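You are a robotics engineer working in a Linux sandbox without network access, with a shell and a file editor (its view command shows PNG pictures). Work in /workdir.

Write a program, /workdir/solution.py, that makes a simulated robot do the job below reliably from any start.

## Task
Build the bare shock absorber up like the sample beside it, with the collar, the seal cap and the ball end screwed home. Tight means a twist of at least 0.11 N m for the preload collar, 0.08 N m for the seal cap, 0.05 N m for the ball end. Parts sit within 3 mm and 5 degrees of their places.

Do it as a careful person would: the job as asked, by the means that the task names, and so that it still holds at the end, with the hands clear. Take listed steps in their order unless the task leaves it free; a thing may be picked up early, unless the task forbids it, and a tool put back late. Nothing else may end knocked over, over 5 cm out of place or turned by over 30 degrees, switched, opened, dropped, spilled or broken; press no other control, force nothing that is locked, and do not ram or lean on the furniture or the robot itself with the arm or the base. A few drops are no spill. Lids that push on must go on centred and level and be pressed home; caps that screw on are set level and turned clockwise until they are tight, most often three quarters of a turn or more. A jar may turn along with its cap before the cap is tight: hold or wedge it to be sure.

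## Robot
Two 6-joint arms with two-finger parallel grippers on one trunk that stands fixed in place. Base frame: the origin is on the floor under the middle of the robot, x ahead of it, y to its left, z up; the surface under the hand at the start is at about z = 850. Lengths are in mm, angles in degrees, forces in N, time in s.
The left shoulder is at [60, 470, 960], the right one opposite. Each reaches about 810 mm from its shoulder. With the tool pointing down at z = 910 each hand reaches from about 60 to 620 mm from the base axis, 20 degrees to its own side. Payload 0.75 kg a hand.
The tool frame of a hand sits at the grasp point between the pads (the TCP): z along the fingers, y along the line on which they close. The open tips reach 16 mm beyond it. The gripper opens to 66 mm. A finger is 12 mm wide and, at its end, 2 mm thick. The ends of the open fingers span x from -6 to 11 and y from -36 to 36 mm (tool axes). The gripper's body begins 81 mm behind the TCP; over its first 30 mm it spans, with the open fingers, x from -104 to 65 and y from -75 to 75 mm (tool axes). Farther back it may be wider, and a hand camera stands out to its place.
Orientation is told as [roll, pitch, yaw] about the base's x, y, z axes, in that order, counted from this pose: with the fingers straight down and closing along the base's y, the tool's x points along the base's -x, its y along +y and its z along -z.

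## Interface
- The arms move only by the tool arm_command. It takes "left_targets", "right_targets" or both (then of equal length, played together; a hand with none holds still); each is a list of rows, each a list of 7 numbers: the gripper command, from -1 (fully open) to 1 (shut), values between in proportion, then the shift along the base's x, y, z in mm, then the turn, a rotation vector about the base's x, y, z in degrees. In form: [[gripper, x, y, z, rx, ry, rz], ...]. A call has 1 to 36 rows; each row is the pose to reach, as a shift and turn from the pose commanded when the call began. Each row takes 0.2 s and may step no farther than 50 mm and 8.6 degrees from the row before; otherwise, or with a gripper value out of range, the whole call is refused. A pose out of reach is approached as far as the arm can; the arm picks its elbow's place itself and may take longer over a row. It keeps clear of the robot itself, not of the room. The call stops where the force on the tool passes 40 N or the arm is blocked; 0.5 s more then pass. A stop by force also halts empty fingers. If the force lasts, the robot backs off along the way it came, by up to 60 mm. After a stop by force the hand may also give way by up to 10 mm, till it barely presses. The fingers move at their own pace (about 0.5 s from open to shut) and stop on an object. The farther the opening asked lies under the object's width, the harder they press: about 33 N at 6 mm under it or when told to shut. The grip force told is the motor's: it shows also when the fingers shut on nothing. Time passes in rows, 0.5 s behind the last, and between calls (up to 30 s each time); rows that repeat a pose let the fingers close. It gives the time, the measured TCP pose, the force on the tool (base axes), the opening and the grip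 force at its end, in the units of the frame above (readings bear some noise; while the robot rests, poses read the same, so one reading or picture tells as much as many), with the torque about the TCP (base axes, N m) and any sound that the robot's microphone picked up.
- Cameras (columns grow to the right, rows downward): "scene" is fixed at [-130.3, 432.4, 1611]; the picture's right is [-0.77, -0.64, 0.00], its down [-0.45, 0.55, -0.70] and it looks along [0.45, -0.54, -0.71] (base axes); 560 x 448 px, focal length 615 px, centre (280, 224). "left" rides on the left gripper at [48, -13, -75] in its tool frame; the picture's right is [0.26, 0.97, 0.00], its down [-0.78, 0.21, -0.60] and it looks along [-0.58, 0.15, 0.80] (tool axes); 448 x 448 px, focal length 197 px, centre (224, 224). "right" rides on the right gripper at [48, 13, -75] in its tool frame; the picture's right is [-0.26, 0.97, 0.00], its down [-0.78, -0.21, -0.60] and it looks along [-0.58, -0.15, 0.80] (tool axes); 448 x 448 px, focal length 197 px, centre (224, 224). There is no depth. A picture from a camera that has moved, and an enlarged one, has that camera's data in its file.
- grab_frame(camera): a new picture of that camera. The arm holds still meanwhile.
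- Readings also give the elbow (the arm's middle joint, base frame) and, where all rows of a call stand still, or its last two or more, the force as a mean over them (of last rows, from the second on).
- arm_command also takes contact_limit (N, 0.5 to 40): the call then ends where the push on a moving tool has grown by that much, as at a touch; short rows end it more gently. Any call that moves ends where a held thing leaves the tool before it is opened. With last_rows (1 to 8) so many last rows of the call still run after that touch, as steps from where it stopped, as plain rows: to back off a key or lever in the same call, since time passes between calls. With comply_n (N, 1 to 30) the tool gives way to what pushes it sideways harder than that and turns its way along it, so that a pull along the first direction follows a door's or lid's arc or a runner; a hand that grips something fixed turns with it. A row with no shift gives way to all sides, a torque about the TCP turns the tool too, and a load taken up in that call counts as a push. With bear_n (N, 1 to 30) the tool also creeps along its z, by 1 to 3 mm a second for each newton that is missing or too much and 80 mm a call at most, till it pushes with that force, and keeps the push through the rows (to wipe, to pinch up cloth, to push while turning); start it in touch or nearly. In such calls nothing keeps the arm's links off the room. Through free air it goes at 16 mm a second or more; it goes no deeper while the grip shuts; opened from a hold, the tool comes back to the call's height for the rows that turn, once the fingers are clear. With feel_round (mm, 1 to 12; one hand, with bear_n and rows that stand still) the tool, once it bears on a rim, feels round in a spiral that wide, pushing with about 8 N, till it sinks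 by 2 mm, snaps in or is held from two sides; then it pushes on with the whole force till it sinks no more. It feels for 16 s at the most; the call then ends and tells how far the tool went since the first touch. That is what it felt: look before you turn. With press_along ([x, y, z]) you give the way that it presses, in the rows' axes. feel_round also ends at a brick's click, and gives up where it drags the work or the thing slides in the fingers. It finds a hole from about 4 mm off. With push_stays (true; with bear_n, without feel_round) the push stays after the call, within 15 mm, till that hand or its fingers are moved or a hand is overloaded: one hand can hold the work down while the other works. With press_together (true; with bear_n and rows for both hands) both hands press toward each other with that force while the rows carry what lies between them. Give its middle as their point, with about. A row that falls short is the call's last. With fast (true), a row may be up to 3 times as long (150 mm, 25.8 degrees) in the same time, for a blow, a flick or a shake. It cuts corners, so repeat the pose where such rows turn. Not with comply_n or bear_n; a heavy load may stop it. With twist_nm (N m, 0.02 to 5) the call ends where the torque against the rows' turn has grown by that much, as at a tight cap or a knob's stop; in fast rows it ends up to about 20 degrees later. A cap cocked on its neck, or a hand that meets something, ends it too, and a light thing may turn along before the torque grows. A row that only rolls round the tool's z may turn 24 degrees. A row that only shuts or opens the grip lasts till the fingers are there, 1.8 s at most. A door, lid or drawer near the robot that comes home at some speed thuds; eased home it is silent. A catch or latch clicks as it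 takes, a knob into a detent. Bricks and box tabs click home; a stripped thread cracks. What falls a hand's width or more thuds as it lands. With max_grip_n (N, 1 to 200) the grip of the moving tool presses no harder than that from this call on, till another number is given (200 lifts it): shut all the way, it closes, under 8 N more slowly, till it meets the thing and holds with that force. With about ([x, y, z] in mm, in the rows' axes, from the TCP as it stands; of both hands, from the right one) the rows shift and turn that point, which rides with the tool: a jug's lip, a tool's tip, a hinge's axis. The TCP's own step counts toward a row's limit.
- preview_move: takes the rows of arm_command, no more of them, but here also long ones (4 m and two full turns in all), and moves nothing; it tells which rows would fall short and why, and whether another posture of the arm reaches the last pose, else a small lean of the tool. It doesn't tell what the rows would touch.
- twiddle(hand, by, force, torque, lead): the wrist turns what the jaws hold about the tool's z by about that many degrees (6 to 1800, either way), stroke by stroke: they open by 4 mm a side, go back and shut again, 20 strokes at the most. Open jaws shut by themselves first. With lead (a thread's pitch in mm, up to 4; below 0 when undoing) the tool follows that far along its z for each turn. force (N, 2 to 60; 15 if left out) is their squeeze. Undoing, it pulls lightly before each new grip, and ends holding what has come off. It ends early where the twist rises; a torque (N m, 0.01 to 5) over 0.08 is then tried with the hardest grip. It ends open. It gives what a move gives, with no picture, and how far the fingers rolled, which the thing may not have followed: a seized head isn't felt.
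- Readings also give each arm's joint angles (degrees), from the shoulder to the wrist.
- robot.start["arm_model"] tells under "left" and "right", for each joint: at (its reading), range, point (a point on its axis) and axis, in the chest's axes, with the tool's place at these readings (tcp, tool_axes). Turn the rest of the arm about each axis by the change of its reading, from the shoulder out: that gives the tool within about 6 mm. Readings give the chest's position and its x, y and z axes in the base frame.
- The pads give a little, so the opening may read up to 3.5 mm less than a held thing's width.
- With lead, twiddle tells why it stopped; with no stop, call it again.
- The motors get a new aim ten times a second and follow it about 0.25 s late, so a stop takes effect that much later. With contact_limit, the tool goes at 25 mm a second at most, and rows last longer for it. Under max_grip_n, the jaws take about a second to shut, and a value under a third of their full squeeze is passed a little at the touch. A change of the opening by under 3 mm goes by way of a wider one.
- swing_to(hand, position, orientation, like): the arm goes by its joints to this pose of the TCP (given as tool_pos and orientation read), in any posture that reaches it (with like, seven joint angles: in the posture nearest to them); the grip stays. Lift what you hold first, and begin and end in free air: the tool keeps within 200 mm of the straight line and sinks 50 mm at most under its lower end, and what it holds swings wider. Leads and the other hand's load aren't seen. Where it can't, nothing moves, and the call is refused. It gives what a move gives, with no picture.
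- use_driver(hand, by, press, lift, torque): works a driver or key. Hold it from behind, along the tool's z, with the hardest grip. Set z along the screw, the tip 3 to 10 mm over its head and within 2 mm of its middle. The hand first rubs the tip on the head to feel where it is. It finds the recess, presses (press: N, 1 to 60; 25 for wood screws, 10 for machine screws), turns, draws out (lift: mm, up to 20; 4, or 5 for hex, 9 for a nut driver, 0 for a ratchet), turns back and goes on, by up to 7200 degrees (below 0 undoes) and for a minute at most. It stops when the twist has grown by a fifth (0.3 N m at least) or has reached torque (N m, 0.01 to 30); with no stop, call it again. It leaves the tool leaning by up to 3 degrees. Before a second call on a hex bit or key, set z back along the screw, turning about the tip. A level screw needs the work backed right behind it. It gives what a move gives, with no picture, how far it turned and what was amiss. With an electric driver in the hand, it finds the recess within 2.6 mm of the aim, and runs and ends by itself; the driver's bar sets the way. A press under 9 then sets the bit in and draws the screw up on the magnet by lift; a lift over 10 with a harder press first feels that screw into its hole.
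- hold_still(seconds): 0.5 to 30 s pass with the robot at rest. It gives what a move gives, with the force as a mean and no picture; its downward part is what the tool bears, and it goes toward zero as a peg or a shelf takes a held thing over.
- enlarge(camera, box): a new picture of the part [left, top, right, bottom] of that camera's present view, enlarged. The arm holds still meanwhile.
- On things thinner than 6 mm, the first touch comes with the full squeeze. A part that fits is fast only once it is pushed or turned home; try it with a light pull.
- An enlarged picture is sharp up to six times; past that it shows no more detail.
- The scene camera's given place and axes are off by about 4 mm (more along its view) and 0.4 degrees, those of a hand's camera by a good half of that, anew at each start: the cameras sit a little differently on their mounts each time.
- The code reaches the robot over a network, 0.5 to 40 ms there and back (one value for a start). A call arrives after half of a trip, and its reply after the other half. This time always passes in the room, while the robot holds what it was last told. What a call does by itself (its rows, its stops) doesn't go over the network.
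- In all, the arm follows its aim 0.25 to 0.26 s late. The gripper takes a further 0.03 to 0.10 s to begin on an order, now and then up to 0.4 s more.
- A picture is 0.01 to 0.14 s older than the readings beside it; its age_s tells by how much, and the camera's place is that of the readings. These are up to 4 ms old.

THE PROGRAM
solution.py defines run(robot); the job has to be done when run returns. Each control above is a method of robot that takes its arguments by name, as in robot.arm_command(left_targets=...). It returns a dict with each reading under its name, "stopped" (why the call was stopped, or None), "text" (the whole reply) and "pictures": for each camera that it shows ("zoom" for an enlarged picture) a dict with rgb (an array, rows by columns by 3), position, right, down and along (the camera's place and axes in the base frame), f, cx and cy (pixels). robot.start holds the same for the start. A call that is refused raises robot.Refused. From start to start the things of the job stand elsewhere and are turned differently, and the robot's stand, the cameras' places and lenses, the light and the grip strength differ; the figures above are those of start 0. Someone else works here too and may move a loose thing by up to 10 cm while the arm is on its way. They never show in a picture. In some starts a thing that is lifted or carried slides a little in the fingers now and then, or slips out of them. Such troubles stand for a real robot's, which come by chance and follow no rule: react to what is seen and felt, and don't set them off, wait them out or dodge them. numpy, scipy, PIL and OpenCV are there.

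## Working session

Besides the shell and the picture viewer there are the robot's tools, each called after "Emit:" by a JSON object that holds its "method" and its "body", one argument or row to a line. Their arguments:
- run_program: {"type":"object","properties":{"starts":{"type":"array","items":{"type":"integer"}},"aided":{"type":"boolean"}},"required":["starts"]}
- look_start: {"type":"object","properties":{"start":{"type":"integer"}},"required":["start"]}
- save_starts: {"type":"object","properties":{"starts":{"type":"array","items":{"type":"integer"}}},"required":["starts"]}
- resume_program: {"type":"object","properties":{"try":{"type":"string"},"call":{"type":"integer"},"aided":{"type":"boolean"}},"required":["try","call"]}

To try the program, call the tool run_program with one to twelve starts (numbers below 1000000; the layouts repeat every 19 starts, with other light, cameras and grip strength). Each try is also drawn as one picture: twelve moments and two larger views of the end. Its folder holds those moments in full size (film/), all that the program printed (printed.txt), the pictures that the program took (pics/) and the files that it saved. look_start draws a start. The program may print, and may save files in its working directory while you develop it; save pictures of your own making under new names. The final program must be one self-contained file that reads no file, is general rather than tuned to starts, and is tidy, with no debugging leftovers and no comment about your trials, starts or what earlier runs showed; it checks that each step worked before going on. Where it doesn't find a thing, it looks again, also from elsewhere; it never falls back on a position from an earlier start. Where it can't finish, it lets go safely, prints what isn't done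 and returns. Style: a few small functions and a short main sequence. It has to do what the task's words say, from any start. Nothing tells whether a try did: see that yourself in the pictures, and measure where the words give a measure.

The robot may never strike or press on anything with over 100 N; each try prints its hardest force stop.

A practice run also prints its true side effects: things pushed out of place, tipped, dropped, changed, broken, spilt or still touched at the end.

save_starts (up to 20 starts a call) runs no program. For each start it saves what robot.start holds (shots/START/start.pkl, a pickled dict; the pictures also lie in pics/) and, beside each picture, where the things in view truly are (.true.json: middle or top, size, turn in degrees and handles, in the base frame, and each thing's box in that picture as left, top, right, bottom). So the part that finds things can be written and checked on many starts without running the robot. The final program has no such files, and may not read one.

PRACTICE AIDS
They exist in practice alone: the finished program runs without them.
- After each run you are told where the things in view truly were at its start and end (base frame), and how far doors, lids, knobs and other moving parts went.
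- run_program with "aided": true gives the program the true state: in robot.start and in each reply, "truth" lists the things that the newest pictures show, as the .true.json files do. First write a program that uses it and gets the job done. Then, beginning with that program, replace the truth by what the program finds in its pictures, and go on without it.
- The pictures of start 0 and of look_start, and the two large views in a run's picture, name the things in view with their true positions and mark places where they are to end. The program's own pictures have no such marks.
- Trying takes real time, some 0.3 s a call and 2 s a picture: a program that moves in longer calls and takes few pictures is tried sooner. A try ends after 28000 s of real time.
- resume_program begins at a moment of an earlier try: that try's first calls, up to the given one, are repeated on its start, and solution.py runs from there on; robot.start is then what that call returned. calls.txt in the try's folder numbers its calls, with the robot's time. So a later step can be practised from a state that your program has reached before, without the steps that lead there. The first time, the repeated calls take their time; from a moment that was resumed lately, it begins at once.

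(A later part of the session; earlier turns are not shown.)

Emit:
{"method": "run_program", "body": {
  "starts": [1000,1001,1002,1003,1004,1005,1006,1007,1008,1009,1010,1011]
}}

```text
start 1000: the program ran to its end; ended at 869 s after 639 calls; force stops 0; side effects: none; picture: runs/027_start1000/film.png
truly, at the start (base frame, mm): bump stop middle [388.0, 15.0, 855.0], turned -39.0 degrees; spacer ring middle [469.0, 303.0, 854.0], turned 25.0 degrees; shock spring middle [453.0, -90.0, 882.0], turned 52.0 degrees; spring cup middle [359.0, 333.0, 856.0], turned 140.0 degrees; preload collar middle [447.0, 0.0, 854.0], turned 136.0 degrees; seal cap middle [528.0, 294.0, 856.0], turned -134.0 degrees; ball end middle [460.0, 60.0, 864.0], turned -178.0 degrees; steering wheel middle [616.0, 306.0, 1002.0], turned to 0.0 degrees (shut 0.0, open 35.0); steering trim knob middle [657.0, 318.0, 1043.0], turned to -0.0 degrees (shut -90.0, open 90.0); yellow-ringed spare front wheel middle [610.0, 200.0, 867.0], turned -90.0 degrees; truing lever middle [676.0, 53.0, 1005.0], turned to -0.0 degrees (shut 0.0, open 28.0); transmitter power switch middle [657.0, 367.0, 1042.0], slid to 0.0 (shut 0.0, open 8.0); truer switch middle [644.0, 104.0, 890.0], slid to 0.0 (shut 0.0, open 12.0); radio transmitter middle [660.0, 332.0, 966.0], turned -90.0 degrees; truer arbor middle [683.0, 30.0, 920.0], turned to -0.0 degrees (shut 0.0, open 360.0)
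truly, at the end (base frame, mm): bump stop middle [425.0, 130.0, 947.0], turned -33.0 degrees; spacer ring middle [425.0, 130.0, 897.0], turned -137.0 degrees; shock spring middle [425.0, 130.0, 933.0], turned 80.0 degrees; spring cup middle [425.0, 130.0, 968.0], turned 117.0 degrees; preload collar middle [425.0, 130.0, 888.0], turned 146.0 degrees; seal cap middle [425.0, 130.0, 936.0], turned -44.0 degrees; ball end middle [425.0, 130.0, 988.0], turned 169.0 degrees; steering wheel middle [616.0, 306.0, 1002.0], turned to 0.0 degrees (shut 0.0, open 35.0); transmitter power switch middle [657.0, 367.0, 1042.0], slid to 0.0 (shut 0.0, open 8.0); steering trim knob middle [657.0, 318.0, 1043.0], turned to -0.0 degrees (shut -90.0, open 90.0)
truly, parts that move: steering wheel turns from 0 (shut) to 35 (open) degrees: 0 at the start, 0 to 0 on the way, 0 at the end; steering trim knob turns from -90 (shut) to 90 (open) degrees: -0 at the start, -0 to -0 on the way, -0 at the end; truing lever turns from 0 (shut) to 28 (open) degrees: -0 at the start, -0 to -0 on the way, -0 at the end; transmitter power switch slides from 0 (shut) to 8 (open) mm: 0 at the start, 0 to 0 on the way, 0 at the end; truer switch slides from 0 (shut) to 12 (open) mm: 0 at the start, 0 to 0 on the way, 0 at the end; truer arbor turns from 0 (shut) to 360 (open) degrees: -0 at the start, -0 to -0 on the way, -0 at the end
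The preload collar is screwed home with 0.34 N m.
Trying again: the spacer ring does not show under the hand.
The seal cap is screwed home with 0.29 N m.
The ball end is screwed home with 0.16 N m.
The shock absorber is built.

start 1001: the program ran to its end; ended at 902 s after 665 calls; force stops 0; side effects: none; picture: runs/027_start1001/film.png
truly, at the start (base frame, mm): bump stop middle [344.0, 183.0, 855.0], turned -78.0 degrees; spacer ring middle [551.0, 25.0, 854.0], turned -159.0 degrees; shock spring middle [414.0, -116.0, 882.0], turned 151.0 degrees; spring cup middle [420.0, 421.0, 856.0], turned 11.0 degrees; preload collar middle [545.0, 120.0, 854.0], turned 49.0 degrees; seal cap middle [390.0, 300.0, 856.0], turned -150.0 degrees; ball end middle [341.0, 143.0, 864.0], turned 174.0 degrees; steering wheel middle [616.0, 306.0, 1002.0], turned to 0.0 degrees (shut 0.0, open 35.0); steering trim knob middle [657.0, 318.0, 1043.0], turned to -0.0 degrees (shut -90.0, open 90.0); yellow-ringed spare front wheel middle [610.0, 200.0, 867.0], turned -90.0 degrees; truing lever middle [676.0, 53.0, 1005.0], turned to -0.0 degrees (shut 0.0, open 28.0); radio transmitter middle [660.0, 332.0, 966.0], turned -90.0 degrees; truer switch middle [644.0, 104.0, 890.0], slid to 0.0 (shut 0.0, open 12.0)
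truly, at the end (base frame, mm): bump stop middle [425.0, 130.0, 947.0], turned -10.0 degrees; spacer ring middle [425.0, 130.0, 897.0], turned -49.0 degrees; shock spring middle [426.0, 130.0, 933.0], turned -170.0 degrees; spring cup middle [425.0, 130.0, 968.0], turned -21.0 degrees; preload collar middle [425.0, 130.0, 888.0], turned 159.0 degrees; seal cap middle [425.0, 130.0, 936.0], turned -79.0 degrees; ball end middle [425.0, 130.0, 988.0], turned -149.0 degrees; steering wheel middle [616.0, 306.0, 1002.0], turned to 0.0 degrees (shut 0.0, open 35.0); steering trim knob middle [657.0, 318.0, 1043.0], turned to -0.0 degrees (shut -90.0, open 90.0)
truly, parts that move: steering wheel turns from 0 (shut) to 35 (open) degrees: 0 at the start, 0 to 0 on the way, 0 at the end; steering trim knob turns from -90 (shut) to 90 (open) degrees: -0 at the start, -0 to -0 on the way, -0 at the end; truing lever turns from 0 (shut) to 28 (open) degrees: -0 at the start, -0 to -0 on the way, -0 at the end; truer switch slides from 0 (shut) to 12 (open) mm: 0 at the start, 0 to 0 on the way, 0 at the end; truer arbor turns from 0 (shut) to 360 (open) degrees: -0 at the start, -0 to -0 on the way, -0 at the end; transmitter power switch slides from 0 (shut) to 8 (open) mm: 0 at the start, 0 to 0 on the way, 0 at the end; throttle trigger turns from 0 (shut) to 24 (open) degrees: -0 at the start, -0 to -0 on the way, -0 at the end; pack D connector turns from 0 (shut) to 40 (open) degrees: -0 at the start, -0 to -0 on the way, -0 at the end
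The preload collar is screwed home with 0.27 N m.
The seal cap is screwed home with 0.26 N m.
Trying again: the bump stop has tilted between the fingers.
The ball end is screwed home with 0.14 N m.
The shock absorber is built.

start 1002: the program ran to its end; ended at 1074 s after 776 calls; force stops 0; side effects: none; picture: runs/027_start1002/film.png
truly, at the start (base frame, mm): bump stop middle [320.0, 44.0, 855.0], turned 24.0 degrees; spacer ring middle [366.0, 216.0, 854.0], turned 7.0 degrees; shock spring middle [347.0, -110.0, 882.0], turned -43.0 degrees; spring cup middle [325.0, 133.0, 856.0], turned -15.0 degrees; preload collar middle [443.0, 49.0, 854.0], turned 83.0 degrees; seal cap middle [498.0, 244.0, 856.0], turned -156.0 degrees; ball end middle [427.0, -81.0, 864.0], turned -175.0 degrees; steering wheel middle [566.0, 156.0, 1002.0], turned to 0.0 degrees (shut 0.0, open 35.0); steering trim knob middle [607.0, 168.0, 1043.0], turned to -0.0 degrees (shut -90.0, open 90.0); transmitter power switch middle [607.0, 217.0, 1042.0], slid to 0.0 (shut 0.0, open 8.0); yellow-ringed spare front wheel middle [560.0, 50.0, 867.0], turned -90.0 degrees; radio transmitter middle [610.0, 182.0, 966.0], turned -90.0 degrees; truing lever middle [626.0, -97.0, 1005.0], turned to -0.0 degrees (shut 0.0, open 28.0); truer switch middle [594.0, -46.0, 890.0], slid to 0.0 (shut 0.0, open 12.0); truer arbor middle [633.0, -120.0, 920.0], turned to -0.0 degrees (shut 0.0, open 360.0)
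truly, at the end (base frame, mm): bump stop middle [375.0, -20.0, 947.0], turned 105.0 degrees; spacer ring middle [375.0, -20.0, 897.0], turned -5.0 degrees; shock spring middle [375.0, -20.0, 933.0], turned -44.0 degrees; spring cup middle [375.0, -20.0, 968.0], turned 161.0 degrees; preload collar middle [375.0, -20.0, 888.0], turned -167.0 degrees; seal cap middle [375.0, -20.0, 936.0], turned -165.0 degrees; ball end middle [375.0, -20.0, 988.0], turned -52.0 degrees; pack C connector middle [556.0, 589.0, 879.0], turned to -0.0 degrees (shut 0.0, open 40.0); charging lead plug middle [565.0, 477.0, 853.0], turned 0.0 degrees; battery pack middle [556.0, 603.0, 869.0], turned -90.0 degrees; transmitter power switch middle [607.0, 217.0, 1042.0], slid to 0.0 (shut 0.0, open 8.0)
truly, parts that move: steering wheel turns from 0 (shut) to 35 (open) degrees: 0 at the start, 0 to 0 on the way, 0 at the end; steering trim knob turns from -90 (shut) to 90 (open) degrees: -0 at the start, -0 to -0 on the way, -0 at the end; transmitter power switch slides from 0 (shut) to 8 (open) mm: 0 at the start, 0 to 0 on the way, 0 at the end; truing lever turns from 0 (shut) to 28 (open) degrees: -0 at the start, -0 to -0 on the way, -0 at the end; truer switch slides from 0 (shut) to 12 (open) mm: 0 at the start, 0 to 0 on the way, 0 at the end; truer arbor turns from 0 (shut) to 360 (open) degrees: -0 at the start, -0 to -0 on the way, -0 at the end; pack C connector turns from 0 (shut) to 40 (open) degrees: -0 at the start, -0 to -0 on the way, -0 at the end; throttle trigger turns from 0 (shut) to 24 (open) degrees: -0 at the start, -0 to -0 on the way, -0 at the end
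The preload collar is screwed home with 0.26 N m.
The seal cap is screwed home with 0.21 N m.
The ball end is screwed home with 0.13 N m.
The shock absorber is built.

start 1003: the program ran to its end; ended at 804 s after 610 calls; force stops 0; side effects: none; picture: runs/027_start1003/film.png
truly, at the start (base frame, mm): bump stop middle [298.0, -103.0, 855.0], turned 63.0 degrees; spacer ring middle [251.0, -198.0, 854.0], turned 88.0 degrees; shock spring middle [397.0, -178.0, 882.0], turned -12.0 degrees; spring cup middle [390.0, -250.0, 856.0], turned 83.0 degrees; preload collar middle [385.0, -333.0, 854.0], turned 157.0 degrees; seal cap middle [327.0, -352.0, 856.0], turned 68.0 degrees; ball end middle [252.0, -325.0, 864.0], turned -86.0 degrees; truing lever middle [575.0, -347.0, 1005.0], turned to -0.0 degrees (shut 0.0, open 28.0); truer arbor middle [583.0, -370.0, 920.0], turned to -0.0 degrees (shut 0.0, open 360.0); pack C connector middle [506.0, 339.0, 879.0], turned to -0.0 degrees (shut 0.0, open 40.0); sanding block middle [540.0, -565.0, 865.0], turned 0.0 degrees; battery pack middle [507.0, 353.0, 869.0], turned -90.0 degrees; hex driver middle [439.0, 717.0, 859.0], turned 1.0 degrees; tyre truer middle [600.0, -370.0, 910.0], turned -90.0 degrees; pliers handle middle [239.0, 742.0, 858.0], turned to 0.0 degrees (shut 0.0, open 32.0); dusting brush middle [620.0, -500.0, 858.0], turned 0.0 degrees
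truly, at the end (base frame, mm): bump stop middle [325.0, -270.0, 947.0], turned 56.0 degrees; spacer ring middle [325.0, -270.0, 897.0], turned -2.0 degrees; shock spring middle [325.0, -270.0, 933.0], turned -104.0 degrees; spring cup middle [325.0, -270.0, 968.0], turned -42.0 degrees; preload collar middle [325.0, -270.0, 888.0], turned 47.0 degrees; seal cap middle [325.0, -270.0, 936.0], turned 57.0 degrees; ball end middle [325.0, -270.0, 988.0], turned 120.0 degrees; truing lever middle [575.0, -347.0, 1005.0], turned to -0.0 degrees (shut 0.0, open 28.0); pack C connector middle [506.0, 339.0, 879.0], turned to -0.0 degrees (shut 0.0, open 40.0); battery pack middle [507.0, 353.0, 869.0], turned -90.0 degrees; truer arbor middle [583.0, -370.0, 920.0], turned to -0.0 degrees (shut 0.0, open 360.0); hex driver middle [439.0, 717.0, 859.0], turned 1.0 degrees; sanding block middle [540.0, -565.0, 865.0], turned 0.0 degrees; pliers handle middle [239.0, 742.0, 858.0], turned to 0.0 degrees (shut 0.0, open 32.0); pliers middle [246.0, 773.0, 857.0], turned -153.0 degrees; tyre truer middle [600.0, -370.0, 910.0], turned -90.0 degrees
truly, parts that move: truing lever turns from 0 (shut) to 28 (open) degrees: -0 at the start, -0 to -0 on the way, -0 at the end; truer arbor turns from 0 (shut) to 360 (open) degrees: -0 at the start, -0 to -0 on the way, -0 at the end; pack C connector turns from 0 (shut) to 40 (open) degrees: -0 at the start, -0 to -0 on the way, -0 at the end; pliers handle turns from 0 (shut) to 32 (open) degrees: 0 at the start, 0 to 0 on the way, 0 at the end; truer switch slides from 0 (shut) to 12 (open) mm: 0 at the start, 0 to 0 on the way, 0 at the end; steering wheel turns from 0 (shut) to 35 (open) degrees: 0 at the start, 0 to 0 on the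 way, 0 at the end; steering trim knob turns from -90 (shut) to 90 (open) degrees: -0 at the start, -0 to -0 on the way, -0 at the end; throttle trigger turns from 0 (shut) to 24 (open) degrees: -0 at the start, -0 to -0 on the way, -0 at the end
The preload collar is screwed home with 0.25 N m.
The seal cap is screwed home with 0.16 N m.
The ball end is screwed home with 0.18 N m.
The shock absorber is built.

start 1004: the program ran to its end; ended at 1162 s after 816 calls; force stops 0; side effects: none; picture: runs/027_start1004/film.png
truly, at the start (base frame, mm): bump stop middle [290.0, 71.0, 855.0], turned 8.0 degrees; spacer ring middle [425.0, 304.0, 854.0], turned -8.0 degrees; shock spring middle [360.0, -146.0, 882.0], turned 12.0 degrees; spring cup middle [493.0, -44.0, 856.0], turned 166.0 degrees; preload collar middle [444.0, -99.0, 854.0], turned 136.0 degrees; seal cap middle [455.0, 99.0, 856.0], turned -82.0 degrees; ball end middle [317.0, -214.0, 864.0], turned -86.0 degrees; pack C connector middle [556.0, 589.0, 879.0], turned to -0.0 degrees (shut 0.0, open 40.0); truing lever middle [626.0, -97.0, 1005.0], turned to -0.0 degrees (shut 0.0, open 28.0); charging lead plug middle [565.0, 477.0, 853.0], turned 0.0 degrees; battery pack middle [556.0, 603.0, 869.0], turned -90.0 degrees; transmitter power switch middle [607.0, 217.0, 1042.0], slid to 0.0 (shut 0.0, open 8.0); sanding block middle [590.0, -315.0, 865.0], turned 0.0 degrees; truer arbor middle [633.0, -120.0, 920.0], turned to -0.0 degrees (shut 0.0, open 360.0); steering wheel middle [566.0, 156.0, 1002.0], turned to 0.0 degrees (shut 0.0, open 35.0); truer switch middle [594.0, -46.0, 890.0], slid to 0.0 (shut 0.0, open 12.0)
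truly, at the end (base frame, mm): bump stop middle [375.0, -20.0, 947.0], turned 8.0 degrees; spacer ring middle [375.0, -20.0, 897.0], turned -11.0 degrees; shock spring middle [375.0, -20.0, 933.0], turned 8.0 degrees; spring cup middle [375.0, -20.0, 968.0], turned -89.0 degrees; preload collar middle [375.0, -20.0, 888.0], turned -14.0 degrees; seal cap middle [375.0, -20.0, 936.0], turned -31.0 degrees; ball end middle [375.0, -20.0, 988.0], turned 178.0 degrees; pack C connector middle [556.0, 589.0, 879.0], turned to -0.0 degrees (shut 0.0, open 40.0); charging lead plug middle [565.0, 477.0, 853.0], turned 0.0 degrees; battery pack middle [556.0, 603.0, 869.0], turned -90.0 degrees; transmitter power switch middle [607.0, 217.0, 1042.0], slid to 0.0 (shut 0.0, open 8.0)
truly, parts that move: pack C connector turns from 0 (shut) to 40 (open) degrees: -0 at the start, -0 to -0 on the way, -0 at the end; truing lever turns from 0 (shut) to 28 (open) degrees: -0 at the start, -0 to -0 on the way, -0 at the end; transmitter power switch slides from 0 (shut) to 8 (open) mm: 0 at the start, 0 to 0 on the way, 0 at the end; truer arbor turns from 0 (shut) to 360 (open) degrees: -0 at the start, -0 to -0 on the way, -0 at the end; steering wheel turns from 0 (shut) to 35 (open) degrees: 0 at the start, 0 to 0 on the way, 0 at the end; truer switch slides from 0 (shut) to 12 (open) mm: 0 at the start, 0 to 0 on the way, 0 at the end; steering trim knob turns from -90 (shut) to 90 (open) degrees: -0 at the start, -0 to -0 on the way, -0 at the end; throttle trigger turns from 0 (shut) to 24 (open) degrees: -0 at the start, -0 to -0 on the way, -0 at the end
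Trying again: the preload collar does not show under the hand.
The preload collar is screwed home with 0.32 N m.
The seal cap is screwed home with 0.22 N m.
The ball end is screwed home with 0.11 N m.
The shock absorber is built.

start 1005: the program ran to its end; ended at 1126 s after 837 calls; force stops 0; side effects: none; picture: runs/027_start1005/film.png
truly, at the start (base frame, mm): bump stop middle [301.0, -17.0, 855.0], turned 10.0 degrees; spacer ring middle [319.0, 224.0, 854.0], turned 50.0 degrees; shock spring middle [449.0, -94.0, 882.0], turned 95.0 degrees; spring cup middle [306.0, 326.0, 856.0], turned -15.0 degrees; preload collar middle [397.0, -159.0, 854.0], turned -66.0 degrees; seal cap middle [476.0, 91.0, 856.0], turned -174.0 degrees; ball end middle [296.0, -135.0, 864.0], turned -165.0 degrees; pack C connector middle [556.0, 589.0, 879.0], turned to -0.0 degrees (shut 0.0, open 40.0); charging lead plug middle [565.0, 477.0, 853.0], turned 0.0 degrees; battery pack middle [557.0, 603.0, 869.0], turned -90.0 degrees; transmitter power switch middle [607.0, 217.0, 1042.0], slid to 0.0 (shut 0.0, open 8.0); truing lever middle [625.0, -97.0, 1005.0], turned to -0.0 degrees (shut 0.0, open 28.0); red charging lead middle [623.0, 385.0, 853.0]; black charging lead middle [626.0, 392.0, 854.0]; pack D connector middle [656.0, 589.0, 879.0], turned to -0.0 degrees (shut 0.0, open 40.0); steering wheel middle [566.0, 156.0, 1002.0], turned to 0.0 degrees (shut 0.0, open 35.0)
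truly, at the end (base frame, mm): bump stop middle [375.0, -20.0, 947.0], turned 120.0 degrees; spacer ring middle [375.0, -20.0, 897.0], turned 39.0 degrees; shock spring middle [375.0, -20.0, 933.0], turned 71.0 degrees; spring cup middle [375.0, -20.0, 968.0], turned -49.0 degrees; preload collar middle [375.0, -20.0, 888.0], turned -58.0 degrees; seal cap middle [375.0, -20.0, 936.0], turned -135.0 degrees; ball end middle [375.0, -20.0, 988.0], turned 107.0 degrees; pack C connector middle [556.0, 589.0, 879.0], turned to -0.0 degrees (shut 0.0, open 40.0); charging lead plug middle [565.0, 477.0, 853.0], turned 0.0 degrees; battery pack middle [557.0, 603.0, 869.0], turned -90.0 degrees; transmitter power switch middle [607.0, 217.0, 1042.0], slid to 0.0 (shut 0.0, open 8.0); steering wheel middle [566.0, 156.0, 1002.0], turned to 0.0 degrees (shut 0.0, open 35.0)
truly, parts that move: pack C connector turns from 0 (shut) to 40 (open) degrees: -0 at the start, -0 to -0 on the way, -0 at the end; transmitter power switch slides from 0 (shut) to 8 (open) mm: 0 at the start, 0 to 0 on the way, 0 at the end; truing lever turns from 0 (shut) to 28 (open) degrees: -0 at the start, -0 to -0 on the way, -0 at the end; pack D connector turns from 0 (shut) to 40 (open) degrees: -0 at the start, -0 to -0 on the way, -0 at the end; steering wheel turns from 0 (shut) to 35 (open) degrees: 0 at the start, 0 to 0 on the way, 0 at the end; truer arbor turns from 0 (shut) to 360 (open) degrees: -0 at the start, -0 to -0 on the way, -0 at the end; truer switch slides from 0 (shut) to 12 (open) mm: 0 at the start, 0 to 0 on the way, 0 at the end; steering trim knob turns from -90 (shut) to 90 (open) degrees: -0 at the start, -0 to -0 on the way, -0 at the end
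The preload collar is screwed home with 0.35 N m.
The seal cap is screwed home with 0.15 N m.
The ball end is screwed home with 0.12 N m.
The shock absorber is built.

start 1006: the program ran to its end; ended at 905 s after 672 calls; force stops 0; side effects: none; picture: runs/027_start1006/film.png
truly, at the start (base frame, mm): bump stop middle [459.0, 240.0, 855.0], turned -88.0 degrees; spacer ring middle [310.0, 289.0, 854.0], turned -135.0 degrees; shock spring middle [428.0, -94.0, 882.0], turned -179.0 degrees; spring cup middle [501.0, 126.0, 856.0], turned 90.0 degrees; preload collar middle [480.0, -56.0, 854.0], turned -84.0 degrees; seal cap middle [349.0, 350.0, 856.0], turned 126.0 degrees; ball end middle [330.0, 28.0, 864.0], turned 68.0 degrees; steering wheel middle [566.0, 306.0, 1002.0], turned to 0.0 degrees (shut 0.0, open 35.0); steering trim knob middle [607.0, 318.0, 1043.0], turned to -0.0 degrees (shut -90.0, open 90.0); transmitter power switch middle [607.0, 367.0, 1042.0], slid to 0.0 (shut 0.0, open 8.0); truing lever middle [626.0, 53.0, 1005.0], turned to -0.0 degrees (shut 0.0, open 28.0); yellow-ringed spare front wheel middle [560.0, 200.0, 867.0], turned -90.0 degrees; radio transmitter middle [610.0, 332.0, 966.0], turned -90.0 degrees; sanding block middle [590.0, -165.0, 865.0], turned 0.0 degrees; truer switch middle [594.0, 104.0, 890.0], slid to 0.0 (shut 0.0, open 12.0); truer arbor middle [633.0, 30.0, 920.0], turned to -0.0 degrees (shut 0.0, open 360.0)
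truly, at the end (base frame, mm): bump stop middle [375.0, 130.0, 947.0], turned -8.0 degrees; spacer ring middle [375.0, 130.0, 897.0], turned 173.0 degrees; shock spring middle [374.0, 130.0, 933.0], turned -152.0 degrees; spring cup middle [375.0, 130.0, 968.0], turned -174.0 degrees; preload collar middle [375.0, 130.0, 888.0], turned -175.0 degrees; seal cap middle [375.0, 130.0, 936.0], turned 80.0 degrees; ball end middle [375.0, 130.0, 988.0], turned -18.0 degrees; transmitter power switch middle [607.0, 367.0, 1042.0], slid to 0.0 (shut 0.0, open 8.0); steering wheel middle [566.0, 306.0, 1002.0], turned to 0.0 degrees (shut 0.0, open 35.0); steering trim knob middle [607.0, 318.0, 1043.0], turned to -0.0 degrees (shut -90.0, open 90.0); radio transmitter middle [610.0, 332.0, 966.0], turned -90.0 degrees
truly, parts that move: steering wheel turns from 0 (shut) to 35 (open) degrees: 0 at the start, 0 to 0 on the way, 0 at the end; steering trim knob turns from -90 (shut) to 90 (open) degrees: -0 at the start, -0 to -0 on the way, -0 at the end; transmitter power switch slides from 0 (shut) to 8 (open) mm: 0 at the start, 0 to 0 on the way, 0 at the end; truing lever turns from 0 (shut) to 28 (open) degrees: -0 at the start, -0 to -0 on the way, -0 at the end; truer switch slides from 0 (shut) to 12 (open) mm: 0 at the start, 0 to 0 on the way, 0 at the end; truer arbor turns from 0 (shut) to 360 (open) degrees: -0 at the start, -0 to -0 on the way, -0 at the end; throttle trigger turns from 0 (shut) to 24 (open) degrees: -0 at the start, -0 to -0 on the way, -0 at the end
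Trying again: the preload collar does not show under the hand.
The preload collar is screwed home with 0.27 N m.
The seal cap is screwed home with 0.16 N m.
The ball end is screwed home with 0.13 N m.
The shock absorber is built.

start 1007: the program ran to its end; ended at 925 s after 699 calls; force stops 0; side effects: none; picture: runs/027_start1007/film.png
truly, at the start (base frame, mm): bump stop middle [318.0, 212.0, 855.0], turned -156.0 degrees; spacer ring middle [440.0, -34.0, 854.0], turned -117.0 degrees; shock spring middle [343.0, -64.0, 882.0], turned 111.0 degrees; spring cup middle [265.0, 91.0, 856.0], turned 45.0 degrees; preload collar middle [334.0, -165.0, 854.0], turned -164.0 degrees; seal cap middle [371.0, 226.0, 856.0], turned -62.0 degrees; ball end middle [236.0, 40.0, 864.0], turned -93.0 degrees; steering wheel middle [516.0, 206.0, 1002.0], turned to 0.0 degrees (shut 0.0, open 35.0); steering trim knob middle [557.0, 218.0, 1043.0], turned to -0.0 degrees (shut -90.0, open 90.0); transmitter power switch middle [557.0, 267.0, 1042.0], slid to 0.0 (shut 0.0, open 8.0); radio transmitter middle [560.0, 232.0, 966.0], turned -90.0 degrees; truing lever middle [576.0, -47.0, 1005.0], turned to -0.0 degrees (shut 0.0, open 28.0); yellow-ringed spare front wheel middle [510.0, 100.0, 867.0], turned -90.0 degrees; truer arbor middle [583.0, -70.0, 920.0], turned to -0.0 degrees (shut 0.0, open 360.0); tyre truer middle [600.0, -70.0, 910.0], turned -90.0 degrees; sanding block middle [540.0, -265.0, 865.0], turned 0.0 degrees
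truly, at the end (base frame, mm): bump stop middle [325.0, 30.0, 947.0], turned 120.0 degrees; spacer ring middle [325.0, 30.0, 897.0], turned 20.0 degrees; shock spring middle [325.0, 30.0, 933.0], turned 119.0 degrees; spring cup middle [325.0, 30.0, 968.0], turned 130.0 degrees; preload collar middle [325.0, 30.0, 888.0], turned -153.0 degrees; seal cap middle [325.0, 30.0, 936.0], turned -68.0 degrees; ball end middle [325.0, 30.0, 988.0], turned -102.0 degrees; transmitter power switch middle [557.0, 267.0, 1042.0], slid to 0.0 (shut 0.0, open 8.0); steering wheel middle [516.0, 206.0, 1002.0], turned to 0.0 degrees (shut 0.0, open 35.0); steering trim knob middle [557.0, 218.0, 1043.0], turned to -0.0 degrees (shut -90.0, open 90.0); radio transmitter middle [560.0, 232.0, 966.0], turned -90.0 degrees; red charging lead middle [573.0, 435.0, 853.0]; black charging lead middle [576.0, 442.0, 854.0]; sanding block middle [540.0, -265.0, 865.0], turned 0.0 degrees
truly, parts that move: steering wheel turns from 0 (shut) to 35 (open) degrees: 0 at the start, 0 to 0 on the way, 0 at the end; steering trim knob turns from -90 (shut) to 90 (open) degrees: -0 at the start, -0 to -0 on the way, -0 at the end; transmitter power switch slides from 0 (shut) to 8 (open) mm: 0 at the start, 0 to 0 on the way, 0 at the end; truing lever turns from 0 (shut) to 28 (open) degrees: -0 at the start, -0 to -0 on the way, -0 at the end; truer arbor turns from 0 (shut) to 360 (open) degrees: -0 at the start, -0 to -0 on the way, -0 at the end; truer switch slides from 0 (shut) to 12 (open) mm: 0 at the start, 0 to 0 on the way, 0 at the end; throttle trigger turns from 0 (shut) to 24 (open) degrees: -0 at the start, -0 to -0 on the way, -0 at the end
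The preload collar is screwed home with 0.30 N m.
The seal cap is screwed home with 0.24 N m.
Trying again: the bump stop does not show under the hand.
The ball end is screwed home with 0.14 N m.
The shock absorber is built.

start 1008: the program ran to its end; ended at 816 s after 645 calls; force stops 0; side effects: none; picture: runs/027_start1008/film.png
truly, at the start (base frame, mm): bump stop middle [261.0, -11.0, 855.0], turned 86.0 degrees; spacer ring middle [408.0, 206.0, 854.0], turned -52.0 degrees; shock spring middle [387.0, 80.0, 882.0], turned -138.0 degrees; spring cup middle [405.0, 414.0, 856.0], turned 103.0 degrees; preload collar middle [446.0, 13.0, 854.0], turned 142.0 degrees; seal cap middle [267.0, 276.0, 856.0], turned -91.0 degrees; ball end middle [311.0, 53.0, 864.0], turned -110.0 degrees; steering wheel middle [516.0, 306.0, 1002.0], turned to 0.0 degrees (shut 0.0, open 35.0); steering trim knob middle [557.0, 318.0, 1043.0], turned to -0.0 degrees (shut -90.0, open 90.0); truing lever middle [576.0, 53.0, 1005.0], turned to -0.0 degrees (shut 0.0, open 28.0); transmitter power switch middle [557.0, 367.0, 1042.0], slid to 0.0 (shut 0.0, open 8.0); yellow-ringed spare front wheel middle [510.0, 200.0, 867.0], turned -90.0 degrees; radio transmitter middle [560.0, 332.0, 966.0], turned -90.0 degrees; truer switch middle [544.0, 104.0, 890.0], slid to 0.0 (shut 0.0, open 12.0); truer arbor middle [583.0, 30.0, 920.0], turned to -0.0 degrees (shut 0.0, open 360.0); sanding block middle [540.0, -165.0, 865.0], turned 0.0 degrees
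truly, at the end (base frame, mm): bump stop middle [325.0, 130.0, 947.0], turned 96.0 degrees; spacer ring middle [325.0, 130.0, 897.0], turned -44.0 degrees; shock spring middle [325.0, 130.0, 933.0], turned -112.0 degrees; spring cup middle [326.0, 130.0, 968.0], turned 118.0 degrees; preload collar middle [325.0, 130.0, 888.0], turned -73.0 degrees; seal cap middle [325.0, 130.0, 936.0], turned -151.0 degrees; ball end middle [325.0, 130.0, 988.0], turned -172.0 degrees; transmitter power switch middle [557.0, 367.0, 1042.0], slid to 0.0 (shut 0.0, open 8.0); steering wheel middle [516.0, 306.0, 1002.0], turned to 0.0 degrees (shut 0.0, open 35.0); steering trim knob middle [557.0, 318.0, 1043.0], turned to -0.0 degrees (shut -90.0, open 90.0); radio transmitter middle [560.0, 332.0, 966.0], turned -90.0 degrees; pack C connector middle [506.0, 739.0, 879.0], turned to -0.0 degrees (shut 0.0, open 40.0)
truly, parts that move: steering wheel turns from 0 (shut) to 35 (open) degrees: 0 at the start, 0 to 0 on the way, 0 at the end; steering trim knob turns from -90 (shut) to 90 (open) degrees: -0 at the start, -0 to -0 on the way, -0 at the end; truing lever turns from 0 (shut) to 28 (open) degrees: -0 at the start, -0 to -0 on the way, -0 at the end; transmitter power switch slides from 0 (shut) to 8 (open) mm: 0 at the start, 0 to 0 on the way, 0 at the end; truer switch slides from 0 (shut) to 12 (open) mm: 0 at the start, 0 to 0 on the way, 0 at the end; truer arbor turns from 0 (shut) to 360 (open) degrees: -0 at the start, -0 to -0 on the way, -0 at the end; pack C connector turns from 0 (shut) to 40 (open) degrees: -0 at the start, -0 to -0 on the way, -0 at the end
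The preload collar is screwed home with 0.27 N m.
The seal cap is screwed home with 0.24 N m.
Trying again: the shock spring does not go down.
The ball end is screwed home with 0.17 N m.
The shock absorber is built.

start 1009: the program ran to its end; ended at 831 s after 659 calls; force stops 0; side effects: none; picture: runs/027_start1009/film.png
truly, at the start (base frame, mm): bump stop middle [258.0, -80.0, 855.0], turned 163.0 degrees; spacer ring middle [257.0, 258.0, 854.0], turned 47.0 degrees; shock spring middle [430.0, 164.0, 882.0], turned -54.0 degrees; spring cup middle [347.0, 25.0, 856.0], turned -132.0 degrees; preload collar middle [346.0, -62.0, 854.0], turned -23.0 degrees; seal cap middle [350.0, 365.0, 856.0], turned 43.0 degrees; ball end middle [227.0, -26.0, 864.0], turned -144.0 degrees; steering wheel middle [516.0, 306.0, 1002.0], turned to 0.0 degrees (shut 0.0, open 35.0); steering trim knob middle [557.0, 318.0, 1043.0], turned to -0.0 degrees (shut -90.0, open 90.0); transmitter power switch middle [557.0, 367.0, 1042.0], slid to 0.0 (shut 0.0, open 8.0); yellow-ringed spare front wheel middle [510.0, 200.0, 867.0], turned -90.0 degrees; truing lever middle [576.0, 53.0, 1005.0], turned to -0.0 degrees (shut 0.0, open 28.0); radio transmitter middle [560.0, 332.0, 966.0], turned -90.0 degrees; sanding block middle [540.0, -165.0, 865.0], turned 0.0 degrees; truer arbor middle [583.0, 30.0, 920.0], turned to -0.0 degrees (shut 0.0, open 360.0); tyre truer middle [600.0, 30.0, 910.0], turned -90.0 degrees
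truly, at the end (base frame, mm): bump stop middle [325.0, 130.0, 947.0], turned -115.0 degrees; spacer ring middle [325.0, 130.0, 897.0], turned -22.0 degrees; shock spring middle [325.0, 130.0, 933.0], turned 73.0 degrees; spring cup middle [325.0, 130.0, 968.0], turned -124.0 degrees; preload collar middle [325.0, 130.0, 888.0], turned -17.0 degrees; seal cap middle [325.0, 130.0, 936.0], turned 42.0 degrees; ball end middle [325.0, 130.0, 988.0], turned 159.0 degrees; transmitter power switch middle [557.0, 367.0, 1042.0], slid to 0.0 (shut 0.0, open 8.0); steering wheel middle [516.0, 306.0, 1002.0], turned to 0.0 degrees (shut 0.0, open 35.0); steering trim knob middle [557.0, 318.0, 1043.0], turned to -0.0 degrees (shut -90.0, open 90.0); radio transmitter middle [560.0, 332.0, 966.0], turned -90.0 degrees; red charging lead middle [573.0, 535.0, 853.0]; black charging lead middle [576.0, 542.0, 854.0]
truly, parts that move: steering wheel turns from 0 (shut) to 35 (open) degrees: 0 at the start, 0 to 0 on the way, 0 at the end; steering trim knob turns from -90 (shut) to 90 (open) degrees: -0 at the start, -0 to -0 on the way, -0 at the end; transmitter power switch slides from 0 (shut) to 8 (open) mm: 0 at the start, 0 to 0 on the way, 0 at the end; truing lever turns from 0 (shut) to 28 (open) degrees: -0 at the start, -0 to -0 on the way, -0 at the end; truer arbor turns from 0 (shut) to 360 (open) degrees: -0 at the start, -0 to -0 on the way, -0 at the end; pack C connector turns from 0 (shut) to 40 (open) degrees: -0 at the start, -0 to -0 on the way, -0 at the end; truer switch slides from 0 (shut) to 12 (open) mm: 0 at the start, 0 to 0 on the way, 0 at the end; throttle trigger turns from 0 (shut) to 24 (open) degrees: -0 at the start, -0 to -0 on the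 way, -0 at the end
The preload collar is screwed home with 0.29 N m.
The seal cap is screwed home with 0.20 N m.
Trying again: the bump stop has tilted between the fingers.
The ball end is screwed home with 0.11 N m.
The shock absorber is built.

start 1010: the program ran to its end; ended at 798 s after 625 calls; force stops 0; side effects: none; picture: runs/027_start1010/film.png
truly, at the start (base frame, mm): bump stop middle [292.0, -98.0, 855.0], turned 8.0 degrees; spacer ring middle [373.0, 449.0, 854.0], turned -94.0 degrees; shock spring middle [250.0, 54.0, 882.0], turned 121.0 degrees; spring cup middle [299.0, 343.0, 856.0], turned -17.0 degrees; preload collar middle [400.0, 158.0, 854.0], turned -31.0 degrees; seal cap middle [381.0, 309.0, 856.0], turned 131.0 degrees; ball end middle [409.0, -56.0, 864.0], turned -71.0 degrees; truing lever middle [576.0, 53.0, 1005.0], turned to -0.0 degrees (shut 0.0, open 28.0); steering wheel middle [516.0, 306.0, 1002.0], turned to 0.0 degrees (shut 0.0, open 35.0); steering trim knob middle [557.0, 318.0, 1043.0], turned to -0.0 degrees (shut -90.0, open 90.0); truer arbor middle [583.0, 30.0, 920.0], turned to -0.0 degrees (shut 0.0, open 360.0); truer switch middle [544.0, 104.0, 890.0], slid to 0.0 (shut 0.0, open 12.0); yellow-ringed spare front wheel middle [510.0, 200.0, 867.0], turned -90.0 degrees; sanding block middle [540.0, -165.0, 865.0], turned 0.0 degrees; transmitter power switch middle [557.0, 367.0, 1042.0], slid to 0.0 (shut 0.0, open 8.0); radio transmitter middle [560.0, 332.0, 966.0], turned -90.0 degrees
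truly, at the end (base frame, mm): bump stop middle [325.0, 130.0, 947.0], turned 37.0 degrees; spacer ring middle [325.0, 130.0, 897.0], turned -53.0 degrees; shock spring middle [325.0, 130.0, 933.0], turned 129.0 degrees; spring cup middle [325.0, 130.0, 968.0], turned -40.0 degrees; preload collar middle [325.0, 130.0, 888.0], turned 99.0 degrees; seal cap middle [325.0, 130.0, 936.0], turned -109.0 degrees; ball end middle [325.0, 130.0, 988.0], turned -6.0 degrees; transmitter power switch middle [557.0, 367.0, 1042.0], slid to 0.0 (shut 0.0, open 8.0); steering wheel middle [516.0, 306.0, 1002.0], turned to 0.0 degrees (shut 0.0, open 35.0); steering trim knob middle [557.0, 318.0, 1043.0], turned to -0.0 degrees (shut -90.0, open 90.0); radio transmitter middle [560.0, 332.0, 966.0], turned -90.0 degrees; red charging lead middle [573.0, 535.0, 853.0]
truly, parts that move: truing lever turns from 0 (shut) to 28 (open) degrees: -0 at the start, -0 to -0 on the way, -0 at the end; steering wheel turns from 0 (shut) to 35 (open) degrees: 0 at the start, 0 to 0 on the way, 0 at the end; steering trim knob turns from -90 (shut) to 90 (open) degrees: -0 at the start, -0 to -0 on the way, -0 at the end; truer arbor turns from 0 (shut) to 360 (open) degrees: -0 at the start, -0 to -0 on the way, -0 at the end; truer switch slides from 0 (shut) to 12 (open) mm: 0 at the start, 0 to 0 on the way, 0 at the end; transmitter power switch slides from 0 (shut) to 8 (open) mm: 0 at the start, 0 to 0 on the way, 0 at the end; throttle trigger turns from 0 (shut) to 24 (open) degrees: -0 at the start, -0 to -0 on the way, -0 at the end; pack D connector turns from 0 (shut) to 40 (open) degrees: -0 at the start, -0 to -0 on the way, -0 at the end
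The preload collar is screwed home with 0.24 N m.
The seal cap is screwed home with 0.29 N m.
The ball end is screwed home with 0.13 N m.
The shock absorber is built.

start 1011: the program ran to its end; ended at 896 s after 703 calls; force stops 0; side effects: none; picture: runs/027_start1011/film.png
truly, at the start (base frame, mm): bump stop middle [404.0, 86.0, 855.0], turned -111.0 degrees; spacer ring middle [320.0, 29.0, 854.0], turned -171.0 degrees; shock spring middle [308.0, -33.0, 882.0], turned 98.0 degrees; spring cup middle [409.0, 239.0, 856.0], turned 109.0 degrees; preload collar middle [454.0, 24.0, 854.0], turned 99.0 degrees; seal cap middle [453.0, 115.0, 856.0], turned -36.0 degrees; ball end middle [345.0, -75.0, 864.0], turned -67.0 degrees; steering wheel middle [516.0, 306.0, 1002.0], turned to 0.0 degrees (shut 0.0, open 35.0); truing lever middle [576.0, 53.0, 1005.0], turned to -0.0 degrees (shut 0.0, open 28.0); yellow-ringed spare front wheel middle [510.0, 200.0, 867.0], turned -90.0 degrees; truer switch middle [544.0, 104.0, 890.0], slid to 0.0 (shut 0.0, open 12.0); steering trim knob middle [557.0, 318.0, 1043.0], turned to -0.0 degrees (shut -90.0, open 90.0); truer arbor middle [583.0, 30.0, 920.0], turned to -0.0 degrees (shut 0.0, open 360.0); sanding block middle [540.0, -165.0, 865.0], turned 0.0 degrees; radio transmitter middle [560.0, 332.0, 966.0], turned -90.0 degrees; tyre truer middle [600.0, 30.0, 910.0], turned -90.0 degrees
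truly, at the end (base frame, mm): bump stop middle [325.0, 130.0, 947.0], turned -87.0 degrees; spacer ring middle [325.0, 130.0, 897.0], turned -132.0 degrees; shock spring middle [325.0, 130.0, 933.0], turned 100.0 degrees; spring cup middle [325.0, 130.0, 968.0], turned 176.0 degrees; preload collar middle [325.0, 130.0, 888.0], turned -139.0 degrees; seal cap middle [325.0, 130.0, 936.0], turned 73.0 degrees; ball end middle [325.0, 130.0, 988.0], turned -152.0 degrees; steering wheel middle [516.0, 306.0, 1002.0], turned to 0.0 degrees (shut 0.0, open 35.0); steering trim knob middle [557.0, 318.0, 1043.0], turned to -0.0 degrees (shut -90.0, open 90.0); radio transmitter middle [560.0, 332.0, 966.0], turned -90.0 degrees; black charging lead middle [576.0, 542.0, 854.0]
truly, parts that move: steering wheel turns from 0 (shut) to 35 (open) degrees: 0 at the start, 0 to 0 on the way, 0 at the end; truing lever turns from 0 (shut) to 28 (open) degrees: -0 at the start, -0 to -0 on the way, -0 at the end; truer switch slides from 0 (shut) to 12 (open) mm: 0 at the start, 0 to 0 on the way, 0 at the end; steering trim knob turns from -90 (shut) to 90 (open) degrees: -0 at the start, -0 to -0 on the way, -0 at the end; truer arbor turns from 0 (shut) to 360 (open) degrees: -0 at the start, -0 to -0 on the way, -0 at the end; transmitter power switch slides from 0 (shut) to 8 (open) mm: 0 at the start, 0 to 0 on the way, 0 at the end; throttle trigger turns from 0 (shut) to 24 (open) degrees: -0 at the start, -0 to -0 on the way, -0 at the end
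The preload collar is screwed home with 0.26 N m.
The seal cap is screwed home with 0.19 N m.
Trying again: the left arm was held up.
The ball end is screwed home with 0.10 N m.
The shock absorber is built.
```

```bash
cd /workdir; cp solution.py solution_027.py; ls runs/027_start1011; grep -n -i "stop\|held" runs/027_start1011/calls.txt | head
```

```text
calls.txt
film
film.png
pics
printed.txt
solution.py
```

View /workdir/runs/027_start1011/film.png

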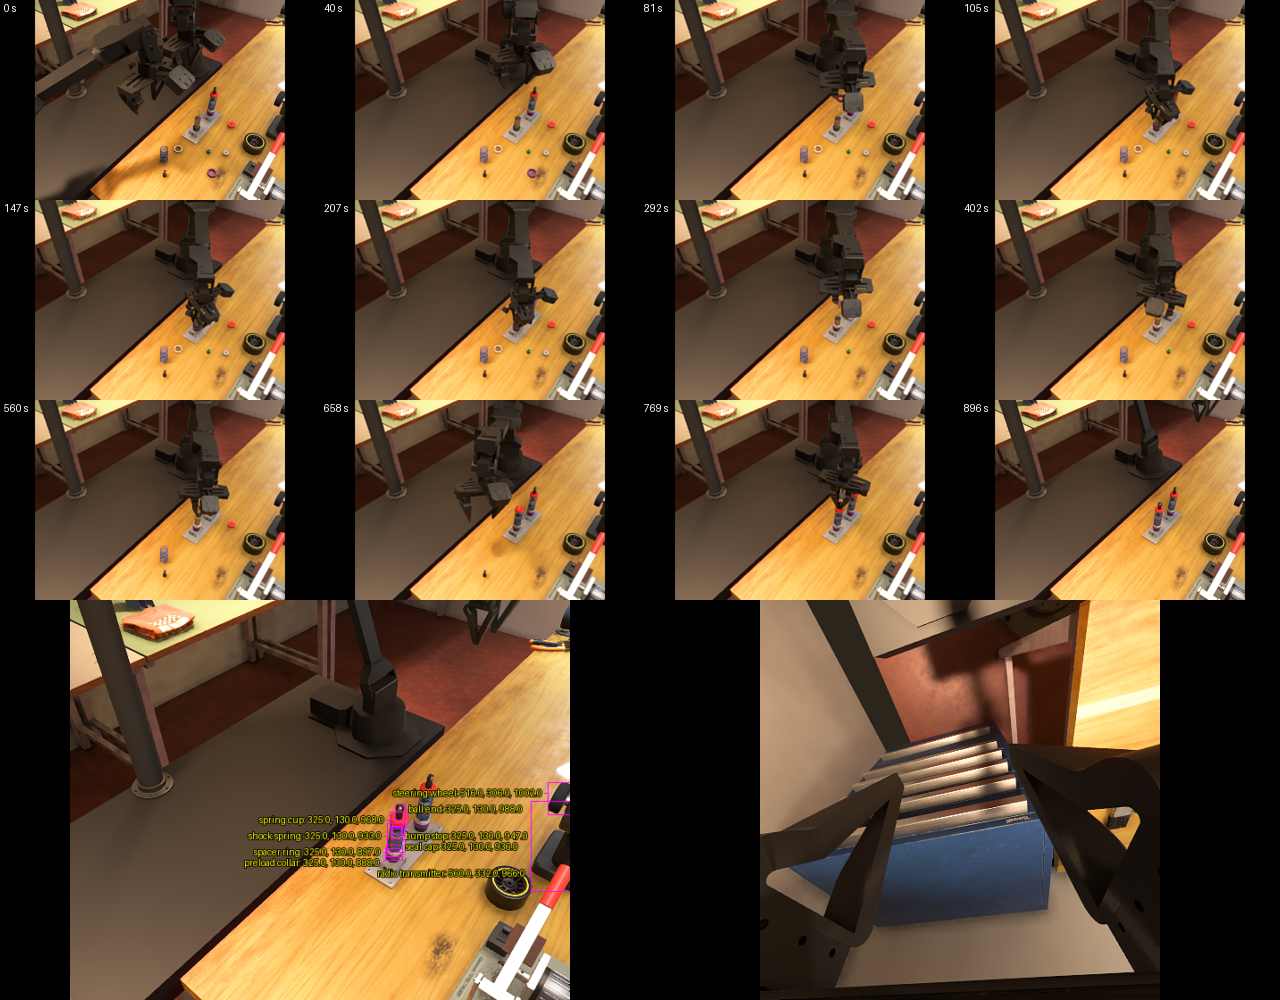

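```bash
cd /workdir; head -c 1500 runs/027_start1011/calls.txt; echo; wc runs/027_start1011/calls.txt; ls runs/027_start1011/pics | wc -l; ls runs/027_start1011/pics | tail -60 | tr '\n' ' '
```

```text
1 3.2 s arm_command
2 6.8 s arm_command
3 6.8 s grab_frame
4 21.7 s enlarge
5 25.1 s arm_command
6 25.1 s enlarge
7 25.5 s enlarge
8 29.1 s arm_command
9 29.1 s enlarge
10 34.5 s arm_command
11 34.5 s enlarge
12 38.4 s arm_command
13 38.4 s enlarge
14 38.7 s enlarge
15 39.5 s enlarge
16 40.2 s enlarge
17 40.7 s enlarge
18 43.4 s enlarge
19 46.0 s enlarge
20 49.4 s arm_command
21 49.4 s enlarge
22 49.7 s enlarge
23 52.8 s arm_command
24 53.7 s arm_command
25 53.7 s enlarge
26 54.0 s enlarge
27 55.0 s enlarge
28 55.6 s enlarge
29 59.2 s enlarge
30 60.6 s enlarge
31 68.3 s arm_command
32 69.8 s arm_command
33 69.8 s enlarge
34 71.4 s arm_command
35 72.3 s arm_command
36 73.2 s arm_command
37 74.3 s arm_command
38 80.7 s arm_command
39 80.8 s enlarge
40 81.2 s enlarge
41 81.5 s enlarge
42 84.3 s arm_command
43 84.3 s enlarge
44 84.7 s enlarge
45 85.9 s arm_command
46 86.8 s arm_command
47 88.5 s arm_command
48 90.1 s arm_command
49 91.8 s arm_command
50 92.9 s arm_command
51 95.7 s arm_command
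52 96.8 s arm_command
53 96.8 s enlarge
54 97.3 s enlarge
55 101.9 s arm_command
56 101.9 s enlarge
57 104.8 s arm_command
58 105.8 s arm_command
59 106.7 s arm_command
60 107.8 s arm_command
61 108.8 s arm_command
62 109.7 s arm_command
63 110.6 s arm_command
64 111.5 s arm_command
65 112.5 s arm_command
66 113.4 s arm_command
67 114.3 s arm_command
68 115.3 s arm_command
69 116.2 s arm_command
70 117.1 s arm_command
71 118.0 s arm_command
72 119.0 s arm_command
73 119.9 s arm_command
74 1
  703  2812 16186 runs/027_start1011/calls.txt
268
482_zoom.json 482_zoom.png 485_zoom.json 485_zoom.png 486_zoom.json 486_zoom.png 496_zoom.json 496_zoom.png 497_zoom.json 497_zoom.png 500_zoom.json 500_zoom.png 501_zoom.json 501_zoom.png 502_zoom.json 502_zoom.png 503_zoom.json 503_zoom.png 507_zoom.json 507_zoom.png 514_zoom.json 514_zoom.png 515_zoom.json 515_zoom.png 516_zoom.json 516_zoom.png 518_zoom.json 518_zoom.png 519_zoom.json 519_zoom.png 532_zoom.json 532_zoom.png 533_zoom.json 533_zoom.png 537_zoom.json 537_zoom.png 538_zoom.json 538_zoom.png 541_zoom.json 541_zoom.png 557_zoom.json 557_zoom.png 558_zoom.json 558_zoom.png 559_zoom.json 559_zoom.png 561_zoom.json 561_zoom.png 562_zoom.json 562_zoom.png 585_zoom.json 585_zoom.png 586_zoom.json 586_zoom.png 588_zoom.json 588_zoom.png 753_zoom.json 753_zoom.png 754_zoom.json 754_zoom.png 
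```

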